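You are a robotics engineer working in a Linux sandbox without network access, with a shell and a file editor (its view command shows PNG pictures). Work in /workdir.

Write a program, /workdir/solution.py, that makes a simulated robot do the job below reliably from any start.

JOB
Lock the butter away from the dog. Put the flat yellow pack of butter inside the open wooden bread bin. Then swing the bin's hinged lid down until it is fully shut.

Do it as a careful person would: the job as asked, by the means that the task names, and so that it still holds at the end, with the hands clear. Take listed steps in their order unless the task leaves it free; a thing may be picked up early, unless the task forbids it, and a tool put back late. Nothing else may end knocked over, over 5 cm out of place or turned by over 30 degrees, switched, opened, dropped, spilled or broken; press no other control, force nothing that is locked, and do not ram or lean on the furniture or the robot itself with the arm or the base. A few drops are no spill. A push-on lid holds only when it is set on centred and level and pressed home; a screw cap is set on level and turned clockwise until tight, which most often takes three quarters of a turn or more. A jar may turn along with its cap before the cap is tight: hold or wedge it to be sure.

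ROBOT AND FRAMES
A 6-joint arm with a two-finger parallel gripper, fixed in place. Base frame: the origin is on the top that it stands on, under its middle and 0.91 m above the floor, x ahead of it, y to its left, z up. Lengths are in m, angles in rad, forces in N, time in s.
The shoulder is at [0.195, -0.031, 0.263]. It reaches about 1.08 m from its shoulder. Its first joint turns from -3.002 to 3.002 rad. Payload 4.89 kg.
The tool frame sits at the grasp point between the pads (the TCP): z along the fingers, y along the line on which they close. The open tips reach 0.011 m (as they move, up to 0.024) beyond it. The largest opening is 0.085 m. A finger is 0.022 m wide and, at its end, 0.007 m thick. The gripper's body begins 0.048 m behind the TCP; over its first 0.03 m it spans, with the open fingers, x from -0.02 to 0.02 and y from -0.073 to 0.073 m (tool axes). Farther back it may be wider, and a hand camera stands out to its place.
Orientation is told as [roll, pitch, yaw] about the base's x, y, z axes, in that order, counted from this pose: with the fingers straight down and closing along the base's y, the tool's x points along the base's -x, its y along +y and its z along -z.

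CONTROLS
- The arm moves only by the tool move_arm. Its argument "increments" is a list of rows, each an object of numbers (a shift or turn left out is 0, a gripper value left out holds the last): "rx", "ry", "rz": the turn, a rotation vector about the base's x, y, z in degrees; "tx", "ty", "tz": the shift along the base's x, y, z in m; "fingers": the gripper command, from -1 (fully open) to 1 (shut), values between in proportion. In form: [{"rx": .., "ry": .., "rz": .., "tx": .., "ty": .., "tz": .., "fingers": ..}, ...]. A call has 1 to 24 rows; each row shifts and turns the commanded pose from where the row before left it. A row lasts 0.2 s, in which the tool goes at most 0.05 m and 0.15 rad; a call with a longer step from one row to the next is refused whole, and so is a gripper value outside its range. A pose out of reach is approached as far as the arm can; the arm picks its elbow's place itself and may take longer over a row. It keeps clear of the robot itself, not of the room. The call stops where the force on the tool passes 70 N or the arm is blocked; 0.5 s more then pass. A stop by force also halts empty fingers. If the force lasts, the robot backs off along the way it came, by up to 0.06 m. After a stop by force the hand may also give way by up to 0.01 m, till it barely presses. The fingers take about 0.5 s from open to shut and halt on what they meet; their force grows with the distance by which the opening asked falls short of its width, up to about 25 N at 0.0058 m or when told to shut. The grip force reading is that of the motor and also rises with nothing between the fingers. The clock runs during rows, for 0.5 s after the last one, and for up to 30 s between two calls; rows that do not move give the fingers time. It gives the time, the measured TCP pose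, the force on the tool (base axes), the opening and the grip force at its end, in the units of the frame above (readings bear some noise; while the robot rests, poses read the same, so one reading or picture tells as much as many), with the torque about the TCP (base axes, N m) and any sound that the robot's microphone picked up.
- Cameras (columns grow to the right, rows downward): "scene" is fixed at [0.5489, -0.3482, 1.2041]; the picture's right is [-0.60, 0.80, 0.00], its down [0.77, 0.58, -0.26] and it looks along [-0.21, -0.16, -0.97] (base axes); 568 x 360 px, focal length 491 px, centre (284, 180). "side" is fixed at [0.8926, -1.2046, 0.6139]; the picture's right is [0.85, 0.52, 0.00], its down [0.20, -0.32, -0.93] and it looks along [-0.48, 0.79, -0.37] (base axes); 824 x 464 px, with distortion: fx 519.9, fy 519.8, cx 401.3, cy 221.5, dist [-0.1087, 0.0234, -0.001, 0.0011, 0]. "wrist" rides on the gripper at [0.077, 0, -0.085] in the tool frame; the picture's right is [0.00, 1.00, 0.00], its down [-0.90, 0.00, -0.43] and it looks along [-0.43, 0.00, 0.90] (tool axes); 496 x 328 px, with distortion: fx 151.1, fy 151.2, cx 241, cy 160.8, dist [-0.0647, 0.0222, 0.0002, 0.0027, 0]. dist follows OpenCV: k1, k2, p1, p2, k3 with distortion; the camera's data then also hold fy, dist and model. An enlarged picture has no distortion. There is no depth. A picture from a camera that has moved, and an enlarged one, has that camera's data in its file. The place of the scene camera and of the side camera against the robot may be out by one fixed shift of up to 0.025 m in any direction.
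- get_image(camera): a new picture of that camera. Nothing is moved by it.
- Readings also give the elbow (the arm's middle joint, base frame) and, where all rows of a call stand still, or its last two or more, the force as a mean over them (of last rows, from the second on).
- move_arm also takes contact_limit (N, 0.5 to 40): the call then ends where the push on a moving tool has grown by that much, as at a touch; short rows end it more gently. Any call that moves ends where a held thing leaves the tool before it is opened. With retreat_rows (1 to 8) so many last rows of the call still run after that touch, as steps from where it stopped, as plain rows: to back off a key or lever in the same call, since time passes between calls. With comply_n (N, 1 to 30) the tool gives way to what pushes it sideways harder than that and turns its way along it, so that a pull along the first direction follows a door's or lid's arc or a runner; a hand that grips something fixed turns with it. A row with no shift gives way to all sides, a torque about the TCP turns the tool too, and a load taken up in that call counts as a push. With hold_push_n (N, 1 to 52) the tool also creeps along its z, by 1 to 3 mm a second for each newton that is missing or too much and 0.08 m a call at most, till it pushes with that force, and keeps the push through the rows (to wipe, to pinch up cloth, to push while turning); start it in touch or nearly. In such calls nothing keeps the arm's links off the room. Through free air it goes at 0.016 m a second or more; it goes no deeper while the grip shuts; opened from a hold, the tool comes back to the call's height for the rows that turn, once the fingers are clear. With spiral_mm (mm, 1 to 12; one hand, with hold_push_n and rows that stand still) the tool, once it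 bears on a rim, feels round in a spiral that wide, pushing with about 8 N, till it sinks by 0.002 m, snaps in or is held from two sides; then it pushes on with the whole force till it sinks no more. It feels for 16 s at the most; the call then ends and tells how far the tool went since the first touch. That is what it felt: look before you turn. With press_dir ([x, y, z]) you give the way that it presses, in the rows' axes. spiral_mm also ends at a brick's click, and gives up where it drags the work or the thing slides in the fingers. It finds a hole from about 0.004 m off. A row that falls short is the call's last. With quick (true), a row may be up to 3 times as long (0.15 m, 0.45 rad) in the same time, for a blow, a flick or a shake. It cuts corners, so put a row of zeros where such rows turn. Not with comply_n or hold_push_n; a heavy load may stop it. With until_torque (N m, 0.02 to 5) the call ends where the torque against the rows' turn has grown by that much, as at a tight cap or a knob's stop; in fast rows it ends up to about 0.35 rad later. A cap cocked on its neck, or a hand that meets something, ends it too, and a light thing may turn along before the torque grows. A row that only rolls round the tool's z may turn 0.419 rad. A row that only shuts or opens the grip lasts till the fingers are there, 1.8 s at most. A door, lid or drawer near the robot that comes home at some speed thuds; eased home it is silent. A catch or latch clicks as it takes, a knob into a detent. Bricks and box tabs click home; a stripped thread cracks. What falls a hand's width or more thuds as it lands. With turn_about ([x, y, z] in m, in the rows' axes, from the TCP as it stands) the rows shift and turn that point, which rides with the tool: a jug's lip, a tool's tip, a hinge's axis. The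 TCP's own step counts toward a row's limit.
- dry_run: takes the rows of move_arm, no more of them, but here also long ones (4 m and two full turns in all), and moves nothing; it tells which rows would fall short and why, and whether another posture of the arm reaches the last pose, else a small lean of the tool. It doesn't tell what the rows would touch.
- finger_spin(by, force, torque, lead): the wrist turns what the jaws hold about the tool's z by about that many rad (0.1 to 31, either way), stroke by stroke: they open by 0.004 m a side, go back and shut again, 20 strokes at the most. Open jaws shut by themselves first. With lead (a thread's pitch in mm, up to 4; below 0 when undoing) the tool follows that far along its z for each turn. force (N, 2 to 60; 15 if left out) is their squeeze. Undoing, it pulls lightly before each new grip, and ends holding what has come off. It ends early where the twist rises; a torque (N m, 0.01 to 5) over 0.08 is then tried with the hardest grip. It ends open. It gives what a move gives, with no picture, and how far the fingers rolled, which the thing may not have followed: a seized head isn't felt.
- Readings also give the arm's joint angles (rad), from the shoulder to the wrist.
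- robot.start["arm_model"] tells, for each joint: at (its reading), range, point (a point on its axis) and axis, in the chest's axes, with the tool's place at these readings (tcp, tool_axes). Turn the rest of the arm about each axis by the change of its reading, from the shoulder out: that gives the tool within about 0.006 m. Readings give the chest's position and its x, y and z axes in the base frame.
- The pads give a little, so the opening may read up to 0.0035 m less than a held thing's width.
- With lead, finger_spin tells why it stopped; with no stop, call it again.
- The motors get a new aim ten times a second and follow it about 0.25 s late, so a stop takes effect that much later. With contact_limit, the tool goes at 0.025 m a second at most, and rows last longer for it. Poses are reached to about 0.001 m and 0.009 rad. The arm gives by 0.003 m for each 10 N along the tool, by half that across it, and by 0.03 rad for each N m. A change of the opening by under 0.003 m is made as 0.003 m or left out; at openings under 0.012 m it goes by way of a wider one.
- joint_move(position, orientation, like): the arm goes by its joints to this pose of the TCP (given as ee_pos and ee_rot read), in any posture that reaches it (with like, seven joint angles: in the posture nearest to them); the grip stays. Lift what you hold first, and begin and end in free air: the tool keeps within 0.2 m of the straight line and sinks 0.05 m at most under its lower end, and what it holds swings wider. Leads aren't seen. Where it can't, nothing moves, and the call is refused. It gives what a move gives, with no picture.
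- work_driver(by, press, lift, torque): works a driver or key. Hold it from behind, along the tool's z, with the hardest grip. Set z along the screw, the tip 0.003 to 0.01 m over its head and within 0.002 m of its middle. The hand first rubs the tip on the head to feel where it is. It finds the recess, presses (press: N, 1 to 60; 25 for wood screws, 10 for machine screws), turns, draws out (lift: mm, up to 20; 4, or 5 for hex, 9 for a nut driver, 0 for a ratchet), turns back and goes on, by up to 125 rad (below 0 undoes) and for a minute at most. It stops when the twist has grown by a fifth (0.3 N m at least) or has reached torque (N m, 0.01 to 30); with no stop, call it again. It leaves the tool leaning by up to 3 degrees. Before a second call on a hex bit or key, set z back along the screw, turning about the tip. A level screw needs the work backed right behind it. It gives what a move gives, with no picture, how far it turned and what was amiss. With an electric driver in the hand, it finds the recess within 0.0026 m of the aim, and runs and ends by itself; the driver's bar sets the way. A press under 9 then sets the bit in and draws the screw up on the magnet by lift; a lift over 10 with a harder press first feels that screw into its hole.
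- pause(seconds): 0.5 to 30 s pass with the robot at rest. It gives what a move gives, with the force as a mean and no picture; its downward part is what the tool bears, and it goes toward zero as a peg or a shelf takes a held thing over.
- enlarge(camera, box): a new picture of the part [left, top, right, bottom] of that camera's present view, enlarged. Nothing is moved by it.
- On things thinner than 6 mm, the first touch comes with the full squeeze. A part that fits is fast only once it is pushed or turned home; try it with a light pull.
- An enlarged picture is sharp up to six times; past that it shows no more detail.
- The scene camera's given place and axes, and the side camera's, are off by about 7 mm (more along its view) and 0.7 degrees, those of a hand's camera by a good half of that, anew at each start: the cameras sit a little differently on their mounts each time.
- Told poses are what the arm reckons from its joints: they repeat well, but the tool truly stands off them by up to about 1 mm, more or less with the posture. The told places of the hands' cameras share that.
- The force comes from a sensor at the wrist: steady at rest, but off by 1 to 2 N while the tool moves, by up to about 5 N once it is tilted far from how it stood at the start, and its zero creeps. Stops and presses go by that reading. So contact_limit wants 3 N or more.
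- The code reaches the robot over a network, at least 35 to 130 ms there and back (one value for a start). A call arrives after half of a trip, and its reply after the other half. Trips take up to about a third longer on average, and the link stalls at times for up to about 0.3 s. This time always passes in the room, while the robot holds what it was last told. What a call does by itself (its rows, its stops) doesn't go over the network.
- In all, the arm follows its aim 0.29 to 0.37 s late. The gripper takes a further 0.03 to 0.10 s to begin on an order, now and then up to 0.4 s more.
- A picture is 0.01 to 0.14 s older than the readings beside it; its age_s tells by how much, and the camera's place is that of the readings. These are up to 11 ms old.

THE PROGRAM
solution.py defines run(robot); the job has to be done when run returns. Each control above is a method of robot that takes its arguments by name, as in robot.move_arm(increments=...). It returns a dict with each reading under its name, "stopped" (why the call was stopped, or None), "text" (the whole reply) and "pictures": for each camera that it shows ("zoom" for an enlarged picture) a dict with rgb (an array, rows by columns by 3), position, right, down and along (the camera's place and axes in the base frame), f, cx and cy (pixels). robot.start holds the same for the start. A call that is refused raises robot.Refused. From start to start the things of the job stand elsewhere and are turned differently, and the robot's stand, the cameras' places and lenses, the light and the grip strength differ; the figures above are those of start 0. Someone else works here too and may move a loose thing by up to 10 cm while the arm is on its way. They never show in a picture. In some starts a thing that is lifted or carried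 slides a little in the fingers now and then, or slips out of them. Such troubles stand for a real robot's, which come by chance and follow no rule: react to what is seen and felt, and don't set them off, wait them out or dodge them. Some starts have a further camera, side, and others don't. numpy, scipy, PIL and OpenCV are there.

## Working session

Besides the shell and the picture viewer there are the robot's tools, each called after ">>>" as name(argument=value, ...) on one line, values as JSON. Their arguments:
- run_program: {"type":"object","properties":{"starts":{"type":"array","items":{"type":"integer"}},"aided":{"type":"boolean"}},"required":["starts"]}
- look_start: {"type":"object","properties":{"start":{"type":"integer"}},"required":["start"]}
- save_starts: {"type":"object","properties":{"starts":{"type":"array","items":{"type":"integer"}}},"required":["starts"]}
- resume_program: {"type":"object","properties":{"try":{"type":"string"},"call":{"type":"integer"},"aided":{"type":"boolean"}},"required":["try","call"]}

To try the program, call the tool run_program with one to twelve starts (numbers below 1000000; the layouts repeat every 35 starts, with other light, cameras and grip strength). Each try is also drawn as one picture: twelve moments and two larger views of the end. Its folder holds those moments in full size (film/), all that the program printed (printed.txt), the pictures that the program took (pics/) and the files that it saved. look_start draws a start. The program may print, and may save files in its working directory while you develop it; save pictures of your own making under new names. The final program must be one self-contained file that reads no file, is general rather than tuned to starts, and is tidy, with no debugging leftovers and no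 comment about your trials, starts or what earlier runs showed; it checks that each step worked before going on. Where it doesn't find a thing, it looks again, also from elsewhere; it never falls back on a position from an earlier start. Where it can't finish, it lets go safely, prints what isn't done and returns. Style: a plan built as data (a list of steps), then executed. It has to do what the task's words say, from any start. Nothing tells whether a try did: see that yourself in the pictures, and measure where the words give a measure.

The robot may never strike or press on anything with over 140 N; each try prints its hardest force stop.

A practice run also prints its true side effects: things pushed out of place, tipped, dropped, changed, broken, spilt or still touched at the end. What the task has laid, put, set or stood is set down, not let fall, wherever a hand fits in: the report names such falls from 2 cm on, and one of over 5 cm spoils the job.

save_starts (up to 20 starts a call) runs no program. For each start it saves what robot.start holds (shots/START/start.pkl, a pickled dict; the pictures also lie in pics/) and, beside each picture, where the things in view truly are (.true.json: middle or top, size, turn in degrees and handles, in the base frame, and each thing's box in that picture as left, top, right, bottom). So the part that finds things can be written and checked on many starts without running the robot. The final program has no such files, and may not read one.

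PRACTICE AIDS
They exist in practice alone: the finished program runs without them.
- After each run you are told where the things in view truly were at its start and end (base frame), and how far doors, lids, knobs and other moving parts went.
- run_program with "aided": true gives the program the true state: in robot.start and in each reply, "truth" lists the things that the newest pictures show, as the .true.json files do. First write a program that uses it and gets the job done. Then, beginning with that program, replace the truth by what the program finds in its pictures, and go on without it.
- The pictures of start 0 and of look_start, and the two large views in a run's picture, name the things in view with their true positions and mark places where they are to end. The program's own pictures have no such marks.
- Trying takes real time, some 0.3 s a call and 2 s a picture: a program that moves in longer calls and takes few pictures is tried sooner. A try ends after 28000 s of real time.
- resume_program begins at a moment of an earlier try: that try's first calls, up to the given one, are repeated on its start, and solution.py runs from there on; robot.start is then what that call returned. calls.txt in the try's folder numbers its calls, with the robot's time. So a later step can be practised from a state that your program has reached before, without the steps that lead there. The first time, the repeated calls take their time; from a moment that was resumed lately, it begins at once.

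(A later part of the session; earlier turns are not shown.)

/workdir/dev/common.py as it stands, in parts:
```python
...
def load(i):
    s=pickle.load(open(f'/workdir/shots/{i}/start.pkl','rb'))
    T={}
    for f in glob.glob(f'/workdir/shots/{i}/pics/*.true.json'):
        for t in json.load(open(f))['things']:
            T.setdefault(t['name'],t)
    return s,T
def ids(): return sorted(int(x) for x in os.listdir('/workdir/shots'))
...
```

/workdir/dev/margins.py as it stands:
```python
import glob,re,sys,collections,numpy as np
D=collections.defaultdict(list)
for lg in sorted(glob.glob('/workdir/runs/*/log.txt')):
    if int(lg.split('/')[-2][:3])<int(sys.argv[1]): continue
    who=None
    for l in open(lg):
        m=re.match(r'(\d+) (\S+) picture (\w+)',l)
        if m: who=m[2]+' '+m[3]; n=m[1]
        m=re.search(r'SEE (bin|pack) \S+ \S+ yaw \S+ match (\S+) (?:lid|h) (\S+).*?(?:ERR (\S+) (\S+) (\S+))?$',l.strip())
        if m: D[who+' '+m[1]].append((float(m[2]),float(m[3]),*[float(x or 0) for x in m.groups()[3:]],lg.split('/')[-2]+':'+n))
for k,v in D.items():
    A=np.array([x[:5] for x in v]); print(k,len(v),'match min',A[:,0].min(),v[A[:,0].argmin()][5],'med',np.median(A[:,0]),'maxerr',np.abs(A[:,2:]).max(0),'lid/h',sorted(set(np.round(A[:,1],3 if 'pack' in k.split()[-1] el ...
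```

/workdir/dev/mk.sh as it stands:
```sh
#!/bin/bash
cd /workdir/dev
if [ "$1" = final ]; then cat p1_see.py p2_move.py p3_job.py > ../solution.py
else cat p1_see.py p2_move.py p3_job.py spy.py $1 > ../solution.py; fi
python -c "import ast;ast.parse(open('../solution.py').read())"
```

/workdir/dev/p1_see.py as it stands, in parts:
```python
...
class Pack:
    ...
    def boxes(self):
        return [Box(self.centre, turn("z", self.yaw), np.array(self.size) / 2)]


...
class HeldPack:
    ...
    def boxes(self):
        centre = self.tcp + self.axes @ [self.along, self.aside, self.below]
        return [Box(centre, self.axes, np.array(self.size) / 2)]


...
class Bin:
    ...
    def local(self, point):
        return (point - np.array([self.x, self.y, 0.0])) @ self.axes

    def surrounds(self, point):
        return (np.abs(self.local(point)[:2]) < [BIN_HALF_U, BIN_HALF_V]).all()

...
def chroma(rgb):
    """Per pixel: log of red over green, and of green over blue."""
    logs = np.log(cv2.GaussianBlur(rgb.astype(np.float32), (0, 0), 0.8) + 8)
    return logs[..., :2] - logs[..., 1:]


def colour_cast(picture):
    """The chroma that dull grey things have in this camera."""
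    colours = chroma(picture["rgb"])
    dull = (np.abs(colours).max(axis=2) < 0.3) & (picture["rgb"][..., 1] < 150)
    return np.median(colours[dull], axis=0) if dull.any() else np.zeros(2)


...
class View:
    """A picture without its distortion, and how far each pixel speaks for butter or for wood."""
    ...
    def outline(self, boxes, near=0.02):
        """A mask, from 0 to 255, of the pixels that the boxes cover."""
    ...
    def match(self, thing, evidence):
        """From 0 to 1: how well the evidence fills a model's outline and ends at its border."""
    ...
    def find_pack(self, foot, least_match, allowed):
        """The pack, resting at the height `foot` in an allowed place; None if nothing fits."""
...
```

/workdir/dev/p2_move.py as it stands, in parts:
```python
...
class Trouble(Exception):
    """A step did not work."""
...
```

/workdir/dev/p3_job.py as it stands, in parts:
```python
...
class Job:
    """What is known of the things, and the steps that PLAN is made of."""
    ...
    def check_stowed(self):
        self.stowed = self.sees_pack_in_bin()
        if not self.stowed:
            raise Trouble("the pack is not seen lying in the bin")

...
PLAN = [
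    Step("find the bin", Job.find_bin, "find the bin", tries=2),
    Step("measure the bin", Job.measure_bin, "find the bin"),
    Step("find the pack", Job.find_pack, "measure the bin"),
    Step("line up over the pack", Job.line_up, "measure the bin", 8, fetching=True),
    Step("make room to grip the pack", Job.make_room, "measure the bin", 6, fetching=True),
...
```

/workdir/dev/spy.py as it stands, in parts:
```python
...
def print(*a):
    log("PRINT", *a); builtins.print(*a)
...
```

```bash
cd /workdir/dev && python3 summ.py 031 && python3 margins.py 031 && cat > x_inbin.py <<'E'

_once = []
def _fail_once(job):
    if not _once:
        _once.append(1); raise Trouble("forced")
    Job.check_stowed(job)
for _s in PLAN:
    if _s.action is Job.check_stowed: _s.action = _fail_once
E
./mk.sh x_inbin.py
```

```text
3 t 104 elbow 0.05 end (-0.011,0.000,0.047) tilt 1 lid -0.0 touch [0.1699] | 21:carry SLIP hand (-0.286,-0.037,0.187) pack (-0.290,-0.038,0.023) tilt 0; 45:put_in slide [0, 1, 6] tilt 4 | carry the pack to the bin: stopped in row 13: the held thing left the  / Done
2000 t 81 elbow 0.01 end (-0.010,0.001,0.047) tilt 0 lid -0.0 touch [0.1702] |  | Done
views_for_bin scene bin 2 match min 0.95 031_start3:1 med 0.965 maxerr [13.9 12.8  0.8] lid/h [79.0]
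measure_bin wrist bin 7 match min 0.93 031_start2000:35 med 0.95 maxerr [8.1 4.  0.6] lid/h [0.0, 78.0, 79.0]
places_for_pack side pack 1 match min 0.71 031_start2000:5 med 0.71 maxerr [19.3 33.5 11.2] lid/h [0.045]
find_pack wrist pack 3 match min 0.88 031_start2000:7 med 0.9 maxerr [4.5 4.8 1.7] lid/h [0.045]
line_up wrist pack 4 match min 0.9 031_start2000:10 med 0.94 maxerr [4.  3.2 1. ] lid/h [0.045]
sees_pack_in_bin wrist pack 2 match min 0.8 031_start3:55 med 0.81 maxerr [16.7  2.9  2.9] lid/h [0.045]
places_for_pack scene pack 2 match min 0.76 031_start3:27 med 0.825 maxerr [ 9.3 31.  71.7] lid/h [0.045, 0.11]
```

>>> run_program(starts=[55], aided=true)

```text
start 55: the program ran to its end; ended at 96 s after 64 calls; force stops 0; side effects: none; picture: runs/032_start55/film.png
truly, at the start (base frame, m): salted butter box middle [0.388, -0.028, 0.023], turned -173.0 degrees; bread bin inside top [0.95, 0.04, 0.012], turned 0.0 degrees; bread bin lid middle [0.95, 0.125, 0.253], turned to 80.0 degrees (shut 0.0, open 88.0)
truly, at the end (base frame, m): salted butter box middle [0.938, 0.04, 0.047], turned -180.0 degrees; bread bin lid middle [0.95, 0.038, 0.138], turned to -0.0 degrees (shut 0.0, open 88.0); spray trigger middle [0.73, 0.29, 0.213], turned to -0.0 degrees (shut 0.0, open 22.0); lavender stalk middle [0.732, 0.403, 0.314], turned -1.0 degrees; succulent tray middle [0.843, 0.385, 0.239], turned 0.0 degrees; red ribbon bow middle [0.685, 0.374, 0.235], turned 0.0 degrees; kitchen spray bottle middle [0.763, 0.29, 0.134], turned 0.0 degrees; bread bin middle [0.95, 0.04, 0.065], turned 0.0 degrees; slice of bread middle [0.875, 0.039, 0.019]; white brush pot middle [0.73, 0.43, 0.263], turned 0.0 degrees; plant food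 dropper bottle middle [0.92, 0.42, 0.265], turned 0.0 degrees; short lavender stalk middle [0.72, 0.445, 0.297], turned 0.0 degrees; black paint brush middle [0.734, 0.449, 0.301], turned -3.0 degrees; white ginger jar middle [0.812, 0.478, 0.293], turned 0.0 degrees
truly, parts that move: bread bin lid turns from 0 (shut) to 88 (open) degrees: 80 at the start, -0 to 80 on the way, -0 at the end; spray trigger turns from 0 (shut) to 22 (open) degrees: -0 at the start, -0 to -0 on the way, -0 at the end; soap plunger slides from 0 (shut) to 14 (open) mm: -0 at the start, -0 to -0 on the way, -0 at the end; extractor wall switch turns from -9 (shut) to 9 (open) degrees: -9 at the start, -9 to -9 on the way, -9 at the end; window second drawer slides from 0 (shut) to 420 (open) mm: 0 at the start, 0 to 0 on the way, 0 at the end
Could not see that the pack is in: forced.
Done: the butter is in the bread bin and the lid is shut.
```

>>> save_starts(starts=[3000,3001,3002,3003,3004,3005,3006,3007,3008,3009,3010,3011,3012,3013,3014,3015,3016,3017,3018,3019])

```text
shots/3000: start.pkl, pics/000_scene.true.json, pics/000_wrist.true.json, pics/000_side.true.json
shots/3001: start.pkl, pics/000_scene.true.json, pics/000_wrist.true.json, pics/000_side.true.json
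shots/3002: start.pkl, pics/000_scene.true.json, pics/000_wrist.true.json, pics/000_side.true.json
shots/3003: start.pkl, pics/000_scene.true.json, pics/000_wrist.true.json, pics/000_side.true.json
shots/3004: start.pkl, pics/000_scene.true.json, pics/000_wrist.true.json, pics/000_side.true.json
shots/3005: start.pkl, pics/000_scene.true.json, pics/000_wrist.true.json, pics/000_side.true.json
shots/3006: start.pkl, pics/000_scene.true.json, pics/000_wrist.true.json, pics/000_side.true.json
shots/3007: start.pkl, pics/000_scene.true.json, pics/000_wrist.true.json, pics/000_side.true.json
shots/3008: start.pkl, pics/000_scene.true.json, pics/000_wrist.true.json, pics/000_side.true.json
shots/3009: start.pkl, pics/000_scene.true.json, pics/000_wrist.true.json, pics/000_side.true.json
shots/3010: start.pkl, pics/000_scene.true.json, pics/000_wrist.true.json, pics/000_side.true.json
shots/3011: start.pkl, pics/000_scene.true.json, pics/000_wrist.true.json, pics/000_side.true.json
shots/3012: start.pkl, pics/000_scene.true.json, pics/000_wrist.true.json, pics/000_side.true.json
shots/3013: start.pkl, pics/000_scene.true.json, pics/000_wrist.true.json, pics/000_side.true.json
shots/3014: start.pkl, pics/000_scene.true.json, pics/000_wrist.true.json, pics/000_side.true.json
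shots/3015: start.pkl, pics/000_scene.true.json, pics/000_wrist.true.json, pics/000_side.true.json
shots/3016: start.pkl, pics/000_scene.true.json, pics/000_wrist.true.json, pics/000_side.true.json
shots/3017: start.pkl, pics/000_scene.true.json, pics/000_wrist.true.json, pics/000_side.true.json
shots/3018: start.pkl, pics/000_scene.true.json, pics/000_wrist.true.json, pics/000_side.true.json
shots/3019: start.pkl, pics/000_scene.true.json, pics/000_wrist.true.json, pics/000_side.true.json
```

```bash
cd /workdir/dev && ./mk.sh && grep -v "move_\|pause" ../runs/032_start55/log.txt | sed -n '/forced/,$p' | cut -c1-110; cat > light.py <<'E'
import common,numpy as np,cv2
from p1_see import *
R=[]
for i in common.ids():
    s,T=common.load(i); p=s['pictures']['scene']; t=T.get('salted butter box')
    if not t: continue
    cast=colour_cast(p); v=View(p,cast); c=t['centre']; b=T['bread bin inside']; bc=b.get('top',b.get('centre')); B=Bin(bc[0],bc[1],np.radians(b['yaw']))
    m=v.find_pack(0,0,lambda q:B.local(q)[1]<0.2 and not B.surrounds(q))
    if m is None or np.hypot(m.x-c[0],m.y-c[1])>0.05: print(i,'miss',m and round(v.match(m,v.butter),2)); continue
    mask=cv2.erode(v.outline(m.boxes()),np.ones((7,7),np.uint8))>200; ch=(chroma(p['rgb'])-cast)[mask]
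    w=s['pictures']['wrist']
    R.append((round(float(np.percentile(ch[:,1],30)),2),i,round(float(v.match(m,v.butter)),2),np.median(p['rgb'][mask],0).astype(int).tolist(),colour_cast(w).round(2).tolist(),int(np.median(w['rgb'][:150,:,1]))))
R.sort(); print(len(R)); print(*R[:6],sep='\n')
print('casts', [(r[1],np.round(r[4],2).tolist()) for k in (0,1) for r in (min(R,key=lambda r:r[4][k]),max(R,key=lambda r:r[4][k]))])
print('dark/bright wrist',[(r[1],r[5]) for r in sorted(R,key=lambda r:r[5])[:3]+sorted(R,key=lambda r:r[5])[-3:]])
E
python3 light.py
```

```text
PRINT Could not see that the pack is in: forced.
42 measure_bin picture wrist
  SEE bin 0.9545 0.0430 yaw 0.4 match 0.95 lid 79.0 ERR 4.5 2.9 0.4
43 places_for_pack picture scene
  SEE pack None
44 places_for_pack picture side
  SEE pack None
46 find_pack picture wrist
  SEE pack None
48 find_pack picture wrist
  SEE pack None
50 find_pack picture wrist
  SEE pack None
52 find_pack picture wrist
  SEE pack None
54 sees_pack_in_bin picture wrist
  SEE pack 0.9540 0.0421 yaw -0.6 match 0.85 h 0.045 foot 0.025 ERR 16.0 2.2 -0.6
56 measure_bin picture wrist
  SEE bin 0.9540 0.0427 yaw 0.4 match 0.96 lid 79.1 ERR 4.1 2.6 0.4
64 measure_bin picture wrist
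  SEE bin 0.9550 0.0395 yaw 0.5 match 0.99 lid 0.0 ERR 5.0 -0.6 0.5
PRINT Done: the butter is in the bread bin and the lid is shut.
120
(0.33, 98, 0.48, [180, 164, 99], [-0.07000000029802322, 0.019999999552965164], 70)
(0.36, 55, 0.94, [248, 242, 159], [-0.10000000149011612, 0.029999999329447746], 108)
(0.37, 44, 0.93, [254, 252, 165], [-0.10000000149011612, 0.03999999910593033], 79)
(0.4, 0, 0.9, [232, 216, 129], [-0.05999999865889549, 0.09000000357627869], 117)
(0.4, 5, 0.89, [228, 203, 118], [-0.05000000074505806, 0.07000000029802322], 112)
(0.4, 27, 0.93, [207, 201, 122], [-0.05999999865889549, 0.10999999940395355], 59)
casts [(34, [-0.19, -0.02]), (3008, [0.09, 0.18]), (83, [-0.15, -0.05]), (3008, [0.09, 0.18])]
dark/bright wrist [(43, 50), (27, 59), (3009, 61), (29, 135), (26, 136), (52, 157)]
```

>>> run_program(starts=[3008,83,52,44], aided=true)

```text
start 3008: the program ran to its end; ended at 82 s after 48 calls; force stops 0; side effects: none; picture: runs/034_start3008/film.png
truly, at the start (base frame, m): salted butter box middle [0.432, -0.488, 0.023], turned 150.0 degrees; bread bin inside top [0.63, -0.643, 0.012], turned -45.0 degrees; bread bin lid middle [0.689, -0.583, 0.253], turned to 80.0 degrees (shut 0.0, open 88.0); lavender stalk middle [0.732, -0.233, 0.314], turned -46.0 degrees; spray trigger middle [0.65, -0.311, 0.213], turned to -0.0 degrees (shut 0.0, open 22.0); red ribbon bow middle [0.678, -0.22, 0.235], turned -45.0 degrees; short lavender stalk middle [0.753, -0.194, 0.297], turned -45.0 degrees; black paint brush middle [0.766, -0.201, 0.301], turned -48.0 degrees; white brush pot middle [0.75, -0.212, 0.263], turned -45.0 degrees
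truly, at the end (base frame, m): salted butter box middle [0.624, -0.632, 0.047], turned 136.0 degrees; bread bin lid middle [0.628, -0.644, 0.138], turned to -0.0 degrees (shut 0.0, open 88.0); spray trigger middle [0.65, -0.311, 0.213], turned to -0.0 degrees (shut 0.0, open 22.0); lavender stalk middle [0.732, -0.233, 0.314], turned -46.0 degrees; succulent tray middle [0.798, -0.324, 0.239], turned -45.0 degrees; red ribbon bow middle [0.678, -0.22, 0.235], turned -45.0 degrees; kitchen spray bottle middle [0.674, -0.334, 0.134], turned -45.0 degrees; bread bin middle [0.63, -0.643, 0.065], turned -45.0 degrees; slice of bread middle [0.576, -0.591, 0.019]; plant food dropper bottle middle [0.877, -0.353, 0.265], turned -45.0 degrees; white brush pot middle [0.75, -0.212, 0.263], turned -45.0 degrees; short lavender stalk middle [0.753, -0.194, 0.297], turned -45.0 degrees; black paint brush middle [0.766, -0.201, 0.301], turned -48.0 degrees; white ginger jar middle [0.842, -0.236, 0.293], turned -45.0 degrees; soap plunger middle [0.894, -0.548, 0.151], slid to -0.0 (shut 0.0, open 0.014); slice of bread middle [0.672, -0.687, 0.019]
truly, parts that move: bread bin lid turns from 0 (shut) to 88 (open) degrees: 80 at the start, -0 to 80 on the way, -0 at the end; spray trigger turns from 0 (shut) to 22 (open) degrees: -0 at the start, -0 to -0 on the way, -0 at the end; soap plunger slides from 0 (shut) to 14 (open) mm: -0 at the start, -0 to -0 on the way, -0 at the end
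Done: the butter is in the bread bin and the lid is shut.

start 83: the program ran to its end; ended at 79 s after 42 calls; force stops 0; side effects: none; picture: runs/034_start83/film.png
truly, at the start (base frame, m): salted butter box middle [0.31, -0.639, 0.023], turned -60.0 degrees; bread bin inside top [0.63, -0.643, 0.012], turned -45.0 degrees; bread bin lid middle [0.689, -0.583, 0.253], turned to 80.0 degrees (shut 0.0, open 88.0); lavender stalk middle [0.732, -0.233, 0.314], turned -46.0 degrees; red ribbon bow middle [0.678, -0.22, 0.235], turned -45.0 degrees; short lavender stalk middle [0.753, -0.194, 0.297], turned -45.0 degrees; black paint brush middle [0.766, -0.201, 0.301], turned -48.0 degrees; spray trigger middle [0.65, -0.311, 0.213], turned to -0.0 degrees (shut 0.0, open 22.0); white brush pot middle [0.75, -0.212, 0.263], turned -45.0 degrees
truly, at the end (base frame, m): salted butter box middle [0.62, -0.635, 0.047], turned -44.0 degrees; bread bin lid middle [0.628, -0.644, 0.138], turned to -0.0 degrees (shut 0.0, open 88.0); spray trigger middle [0.65, -0.311, 0.213], turned to -0.0 degrees (shut 0.0, open 22.0); lavender stalk middle [0.732, -0.233, 0.314], turned -46.0 degrees; succulent tray middle [0.798, -0.324, 0.239], turned -45.0 degrees; red ribbon bow middle [0.678, -0.22, 0.235], turned -45.0 degrees; kitchen spray bottle middle [0.674, -0.334, 0.134], turned -45.0 degrees; bread bin middle [0.63, -0.643, 0.065], turned -45.0 degrees; slice of bread middle [0.576, -0.591, 0.018]; white brush pot middle [0.75, -0.212, 0.263], turned -45.0 degrees; plant food dropper bottle middle [0.877, -0.353, 0.265], turned -45.0 degrees; short lavender stalk middle [0.753, -0.194, 0.297], turned -45.0 degrees; black paint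 brush middle [0.766, -0.201, 0.301], turned -48.0 degrees; white ginger jar middle [0.842, -0.236, 0.293], turned -45.0 degrees
truly, parts that move: bread bin lid turns from 0 (shut) to 88 (open) degrees: 80 at the start, -0 to 80 on the way, -0 at the end; spray trigger turns from 0 (shut) to 22 (open) degrees: -0 at the start, -0 to -0 on the way, -0 at the end; window top drawer slides from 0 (shut) to 420 (open) mm: 0 at the start, 0 to 0 on the way, 0 at the end; soap plunger slides from 0 (shut) to 14 (open) mm: -0 at the start, -0 to -0 on the way, -0 at the end; window second drawer slides from 0 (shut) to 420 (open) mm: 0 at the start, 0 to 0 on the way, 0 at the end
Done: the butter is in the bread bin and the lid is shut.

start 52: the program ran to its end; ended at 94 s after 59 calls; force stops 0; side effects: none; picture: runs/034_start52/film.png
truly, at the start (base frame, m): salted butter box middle [0.41, -0.518, 0.023], turned -59.0 degrees; bread bin inside top [0.665, -0.679, 0.012], turned -45.0 degrees; bread bin lid middle [0.725, -0.619, 0.253], turned to 80.0 degrees (shut 0.0, open 88.0)
truly, at the end (base frame, m): salted butter box middle [0.66, -0.67, 0.047], turned -45.0 degrees; bread bin inside top [0.665, -0.679, 0.012], turned -45.0 degrees; bread bin lid middle [0.664, -0.68, 0.138], turned to -0.0 degrees (shut 0.0, open 88.0); spray trigger middle [0.686, -0.346, 0.213], turned to -0.0 degrees (shut 0.0, open 22.0); lavender stalk middle [0.768, -0.268, 0.314], turned -46.0 degrees; succulent tray middle [0.833, -0.359, 0.239], turned -45.0 degrees; red ribbon bow middle [0.714, -0.255, 0.235], turned -45.0 degrees; kitchen spray bottle middle [0.709, -0.37, 0.134], turned -45.0 degrees; bread bin middle [0.665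, -0.679, 0.065], turned -45.0 degrees; slice of bread middle [0.611, -0.626, 0.018]; plant food dropper bottle middle [0.912, -0.389, 0.265], turned -45.0 degrees; white brush pot middle [0.785, -0.247, 0.263], turned -45.0 degrees; white ginger jar middle [0.877, -0.271, 0.293], turned -45.0 degrees; soap plunger middle [0.93, -0.583, 0.151], slid to -0.0 (shut 0.0, open 0.014)
truly, parts that move: bread bin lid turns from 0 (shut) to 88 (open) degrees: 80 at the start, -0 to 80 on the way, -0 at the end; spray trigger turns from 0 (shut) to 22 (open) degrees: -0 at the start, -0 to -0 on the way, -0 at the end; window top drawer slides from 0 (shut) to 420 (open) mm: 0 at the start, 0 to 0 on the way, 0 at the end; window second drawer slides from 0 (shut) to 420 (open) mm: 0 at the start, 0 to 0 on the way, 0 at the end; soap plunger slides from 0 (shut) to 14 (open) mm: -0 at the start, -0 to -0 on the way, -0 at the end
Could not lift the pack: stopped in row 4: the held thing left the tool.
Done: the butter is in the bread bin and the lid is shut.

start 44: the program ran to its end; ended at 119 s after 78 calls; force stops 0; side effects: none; picture: runs/034_start44/film.png
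truly, at the start (base frame, m): salted butter box middle [0.255, -0.491, 0.023], turned 39.0 degrees; bread bin inside top [0.63, -0.573, 0.012], turned -45.0 degrees; bread bin lid middle [0.689, -0.513, 0.253], turned to 80.0 degrees (shut 0.0, open 88.0); spray trigger middle [0.65, -0.24, 0.213], turned to -0.0 degrees (shut 0.0, open 22.0); lavender stalk middle [0.732, -0.162, 0.314], turned -46.0 degrees; red ribbon bow middle [0.678, -0.149, 0.235], turned -45.0 degrees; short lavender stalk middle [0.753, -0.124, 0.297], turned -45.0 degrees; black paint brush middle [0.766, -0.13, 0.301], turned -48.0 degrees; white brush pot middle [0.75, -0.141, 0.263], turned -45.0 degrees; succulent tray middle [0.798, -0.253, 0.239], turned -45.0 degrees; kitchen spray bottle middle [0.674, -0.263, 0.134], turned -45.0 degrees
truly, at the end (base frame, m): salted butter box middle [0.624, -0.564, 0.047], turned 134.0 degrees; bread bin lid middle [0.628, -0.574, 0.138], turned to -0.0 degrees (shut 0.0, open 88.0); spray trigger middle [0.65, -0.24, 0.213], turned to -0.0 degrees (shut 0.0, open 22.0); lavender stalk middle [0.732, -0.162, 0.314], turned -46.0 degrees; succulent tray middle [0.798, -0.253, 0.239], turned -45.0 degrees; red ribbon bow middle [0.678, -0.149, 0.235], turned -45.0 degrees; kitchen spray bottle middle [0.674, -0.263, 0.134], turned -45.0 degrees; bread bin middle [0.63, -0.573, 0.065], turned -45.0 degrees; slice of bread middle [0.576, -0.52, 0.018]; plant food dropper bottle middle [0.877, -0.282, 0.265], turned -45.0 degrees; white brush pot middle [0.75, -0.141, 0.263], turned -45.0 degrees; short lavender stalk middle [0.753, -0.124, 0.297], turned -45.0 degrees; black paint brush middle [0.766, -0.13, 0.301], turned -48.0 degrees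; soap plunger middle [0.894, -0.477, 0.151], slid to -0.0 (shut 0.0, open 0.014); white ginger jar middle [0.842, -0.165, 0.293], turned -45.0 degrees
truly, parts that move: bread bin lid turns from 0 (shut) to 88 (open) degrees: 80 at the start, -0 to 80 on the way, -0 at the end; spray trigger turns from 0 (shut) to 22 (open) degrees: -0 at the start, -0 to -0 on the way, -0 at the end; left cupboard right door turns from 0 (shut) to 100 (open) degrees: 0 at the start, 0 to 0 on the way, 0 at the end; soap plunger slides from 0 (shut) to 14 (open) mm: -0 at the start, -0 to -0 on the way, -0 at the end; window top drawer slides from 0 (shut) to 420 (open) mm: 0 at the start, 0 to 0 on the way, 0 at the end; window second drawer slides from 0 (shut) to 420 (open) mm: 0 at the start, 0 to 0 on the way, 0 at the end
Could not lift the pack: the fingers do not hold the pack.
Could not free the hand: stopped in row 1: the held thing left the tool.
Could not line up over the pack: the pack is no longer under the hand.
Done: the butter is in the bread bin and the lid is shut.
```

```bash
cd /workdir/dev && python3 summ.py 034 && python3 margins.py 034; grep -n "" ../runs/034_start44/log.txt | sed -n '14,52p' | cut -d: -f2- | cut -c1-200
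```

```text
44 t 119 elbow -0.01 end (-0.011,0.002,0.047) tilt 1 lid -0.0 touch [0.1697] | 21:free_hand SLIP hand (-0.323,-0.193,0.096) pack (-0.319,-0.193,0.023) tilt 0; 29:line_up moved (-0.319,-0.193,0.023)->(-0.356,-0.114,0.023); 31:free_hand moved (-0.356,-0.114,0.023)->(-0.358,-0.109,0.023) | lift the pack: the fingers do not hold the pack. / free the hand: stopped in row 1: the held thing left the tool. / line up over the pack: the pack is no longer under the hand. / Done
52 t 94 elbow -0.11 end (-0.010,0.003,0.047) tilt 1 lid -0.0 touch [0.1698] | 17:lift SLIP hand (-0.288,-0.067,0.096) pack (-0.292,-0.067,0.023) tilt 0; 39:put_in slide [0, 0, 4] tilt 4 | lift the pack: stopped in row 4: the held thing left the tool. / Done
83 t 79 elbow -0.08 end (-0.013,-0.001,0.047) tilt 1 lid -0.0 touch [0.1699] | 20:put_in slide [0, 0, 4] tilt 4 | Done
3008 t 82 elbow -0.09 end (-0.012,0.004,0.047) tilt 1 lid -0.0 touch [0.1696] | 8:line_up moved (-0.250,-0.030,0.023)->(-0.276,0.023,0.023); 11:line_up moved (-0.276,0.023,0.023)->(-0.293,0.059,0.023) | Done
views_for_bin scene bin 4 match min 0.87 034_start83:1 med 0.96 maxerr [13.3 14.9  1.3] lid/h [79.0, 80.0, 81.0]
measure_bin wrist bin 13 match min 0.91 034_start83:34 med 0.95 maxerr [15.9  6.3  0.9] lid/h [0.0, 78.0, 79.0, 80.0]
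places_for_pack scene pack 6 match min 0.77 034_start44:25 med 0.865 maxerr [21.  42.3 85. ] lid/h [0.045, 0.11]
find_pack wrist pack 7 match min 0.92 034_start44:27 med 0.94 maxerr [ 7.  13.4  1.1] lid/h [0.045]
line_up wrist pack 10 match min 0.86 034_start44:9 med 0.89 maxerr [14.5  3.9  3.4] lid/h [0.045]
sees_pack_in_bin wrist pack 4 match min 0.82 034_start3008:38 med 0.83 maxerr [26.2  2.5  2.3] lid/h [0.045]
places_for_pack side pack 1 match min 0.85 034_start52:5 med 0.85 maxerr [ 8.8 20.8  4. ] lid/h [0.045]
11 line_up move_ 3 t 10.9 [0.2641, -0.4792, 0.0949] [0.0, 0.0, 0.72] F [0.0, 0.1, -0.1] w 0.0852 B [0.255, -0.491, 0.023] 39.0 tilt 0 lid 80.0
12 line_up picture wrist
  SEE pack 0.2655 -0.4809 yaw 38.7 match 0.86 h 0.045 foot 0.0 ERR 14.5 1.3 -0.3
15 grip move_ 3 t 12.5 [0.2657, -0.4817, 0.0948] [0.0, 0.0, 0.68] F [0.3, -0.5, -0.4] w 0.0852 B [0.255, -0.491, 0.023] 39.0 tilt 0 lid 80.0
16 grip move_ 2 t 16.0 [0.2653, -0.4809, 0.0259] [0.0, 0.0, 0.68] F [0.2, 0.2, 0.4] w 0.0852 B [0.255, -0.491, 0.023] 39.0 tilt 0 rel [14 -1  3] lid 80.0
17 grip move_ 3 t 17.5 [0.2654, -0.4809, 0.0262] [-0.0, 0.0, 0.68] F [0.7, 0.5, 3.2] w 0.0648 B [0.254, -0.49, 0.023] 39.0 tilt 0 rel [15  0  3] lid 80.0
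18 see_held picture wrist
  SEE held along 2.3 aside 1.5 below 10.1
19 lift move_ 4 t 19.1 [0.2655, -0.4809, 0.0962] [-0.0, 0.0, 0.68] F [0.1, -0.1, 0.0] w 0.0552 B [0.268, -0.484, 0.023] 42.0 tilt 0 lid 80.0
PRINT Could not lift the pack: the fingers do not hold the pack.
20 free_hand pause 0 t 20.2 [0.2656, -0.481, 0.0954] [-0.0, 0.0, 0.68] F [0.0, -0.2, -0.5] w 0.0 B [0.268, -0.484, 0.023] 42.0 tilt 0 lid 80.0
21 free_hand move_ 2 t 20.5 [0.2656, -0.4809, 0.0956] [-0.0, 0.0, 0.68] F [0.4, 0.3, -0.6] w 0.0 B [0.268, -0.484, 0.023] 42.0 tilt 0 lid 80.0 stopped in row 1: the held thing left the tool
PRINT Could not free the hand: stopped in row 1: the held thing left the tool.
22 free_hand pause 0 t 21.6 [0.2656, -0.4811, 0.0961] [-0.0, 0.0, 0.68] F [0.1, 0.1, -0.2] w 0.0 B [0.268, -0.484, 0.023] 42.0 tilt 0 lid 80.0
23 free_hand move_ 2 t 22.7 [0.2654, -0.4807, 0.166] [-0.0, 0.0, 0.68] F [0.1, -0.5, -0.4] w 0.0 B [0.268, -0.484, 0.023] 42.0 tilt 0 lid 80.0
24 free_hand move_ 3 t 24.6 [0.2654, -0.4808, 0.1659] [-0.0, 0.0, 0.68] F [0.5, -0.3, -0.5] w 0.0852 B [0.268, -0.484, 0.023] 42.0 tilt 0 lid 80.0
25 places_for_pack picture scene
  SEE pack 0.2434 -0.5189 yaw 137.0 match 0.77 h 0.11 foot 0.0 ERR -5.8 42.3 -85.0
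26 find_pack move_ 13 t 28.0 [0.2436, -0.5189, 0.4199] [-0.0, 0.0, -0.79] F [0.3, -0.1, -0.6] w 0.0852 B [0.268, -0.484, 0.023] 42.0 tilt 0 lid 80.0
27 find_pack picture wrist
  SEE pack 0.2749 -0.4945 yaw 41.2 match 0.92 h 0.045 foot 0.0 ERR -1.7 -12.4 -0.8
29 line_up move_ 13 t 31.5 [0.2741, -0.4951, 0.0952] [0.0, -0.0, 0.72] F [0.3, 0.1, -0.7] w 0.0852 B [0.298, -0.402, 0.023] 46.0 tilt 0 lid 80.0
30 line_up picture wrist
  SEE pack None
PRINT Could not line up over the pack: the pack is no longer under the hand.
31 free_hand pause 0 t 32.7 [0.274, -0.4952, 0.0954] [0.0, -0.0, 0.72] F [0.2, 0.2, -0.2] w 0.0852 B [0.3, -0.397, 0.023] 46.0 tilt 0 lid 80.0
32 free_hand move_ 3 t 34.0 [0.274, -0.4952, 0.0954] [0.0, -0.0, 0.72] F [0.2, -0.2, -0.4] w 0.0852 B [0.3, -0.397, 0.023] 46.0 tilt 0 lid 80.0
33 free_hand move_ 2 t 35.1 [0.2743, -0.4952, 0.1656] [0.0, -0.0, 0.72] F [0.2, 0.1, -0.6] w 0.0852 B [0.3, -0.397, 0.023] 46.0 tilt 0 lid 80.0
34 free_hand move_ 3 t 36.4 [0.2745, -0.495, 0.1656] [0.0, -0.0, 0.72] F [0.0, 0.1, -0.5] w 0.0852 B [0.3, -0.397, 0.023] 46.0 tilt 0 lid 80.0
35 measure_bin move_ 15 t 40.1 [0.5446, -0.4692, 0.4198] [0.0, -0.3, -0.8] F [-0.4, 0.0, 0.3] w 0.0852 B [0.3, -0.397, 0.023] 46.0 tilt 0 lid 80.0
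36 measure_bin picture wrist
  SEE bin 0.6420 -0.5812 yaw -45.1 match 0.93 lid 78.6 ERR 14.3 2.7 -0.1
37 places_for_pack picture scene
  SEE pack 0.2919 -0.4018 yaw 47.3 match 0.90 h 0.045 foot 0.0 ERR -9.0 2.7 1.3
38 find_pack move_ 8 t 42.8 [0.3173, -0.4266, 0.4206] [-0.0, 0.08, -0.78] F [0.8, 0.0, -0.4] w 0.0852 B [0.3, -0.397, 0.023] 46.0 tilt 0 lid 80.0
39 find_pack picture wrist
  SEE pack 0.3063 -0.4061 yaw 46.4 match 0.95 h 0.045 foot 0.0 ERR -2.2 -10.8 0.4
41 line_up move_ 14 t 46.5 [0.3066, -0.4065, 0.0948] [0.0, 0.0, -2.34] F [-0.1, 0.3, -0.3] w 0.0852 B [0.3, -0.397, 0.023] 46.0 tilt 0 lid 80.0
42 line_up picture wrist
```

```bash
cd /workdir/dev && ./mk.sh final && cd .. && awk 'length>100' solution.py; python3 - <<'E'
import ast,re
src=open('/workdir/solution.py').read()
names=set()
for n in ast.walk(ast.parse(src)):
    if isinstance(n,(ast.FunctionDef,ast.ClassDef)): names.add(n.name)
    if isinstance(n,ast.Name) and isinstance(n.ctx,ast.Store): names.add(n.id)
    if isinstance(n,ast.Attribute) and isinstance(n.ctx,ast.Store): names.add(n.attr)
    if isinstance(n,ast.alias): names.add(n.asname or n.name)
print("used once:",[n for n in sorted(names) if len(re.findall(r'\b'+n+r'\b',src))<2])
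print([l for l in src.split('\n') if re.search(r'truth|open\(|pickle|spy|start \d|trial|debug',l,re.I)])
E
cp solution.py dev/old/final_v3.py; md5sum solution.py; diff dev/old/final_v2.py solution.py | grep '^>' | cut -c3-
```

```text
used once: ['__post_init__', 'run']
[]
0d74483158aa60d0ba913d4952560179  solution.py
def yellowness(red, yellow, washed_out=0.0):
    """From -1 to 1: how far a chroma speaks for the pack, allowing for loss in strong light."""
    margins = [(yellow - 0.26, 0.08), (yellow - 1.3 * red - 0.12, 0.05), (red, 0.04)]
    return np.clip(np.min([(margin + washed_out) / soft for margin, soft in margins], 0), -1, 1)


        brightness = rgb / max(np.percentile(rgb[..., 0], 99.5), 200)
        washed_out = np.interp(brightness[..., 1], [0.85, 0.95], [0.0, 0.2])
        glare = brightness[..., 0] > 0.93
        self.butter = np.float32(yellowness(red, yellow, washed_out) * self.seen)
        self.wood = np.float32(np.clip(wood, -1, 1) * self.seen * (yellowness(red, yellow) < 0))
                if allowed(model.centre):
                    found.append((self.match(model, self.butter) + favour, model))
        """Yellow things in the bin or along the wall are not the pack to be fetched."""
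            pack = self.arm.view(camera).find_pack(0.0, 0.4, self.on_free_counter)
    def sees_pack_in_bin(self):
        return any(view.find_pack(BREAD_TOP, 0.6, self.bin.surrounds)
                   for view in self.looks_at_bin())

        """Look for the pack on the counter and, failing that, in the bin."""
            pack = self.arm.view("wrist", OPEN_HAND).find_pack(0.0, 0.6, self.on_free_counter)
                self.pack = pack
        self.stowed = self.sees_pack_in_bin()
        if not self.stowed:
            raise Trouble("the pack of butter is nowhere to be seen")
        self.stowed = self.sees_pack_in_bin()
```

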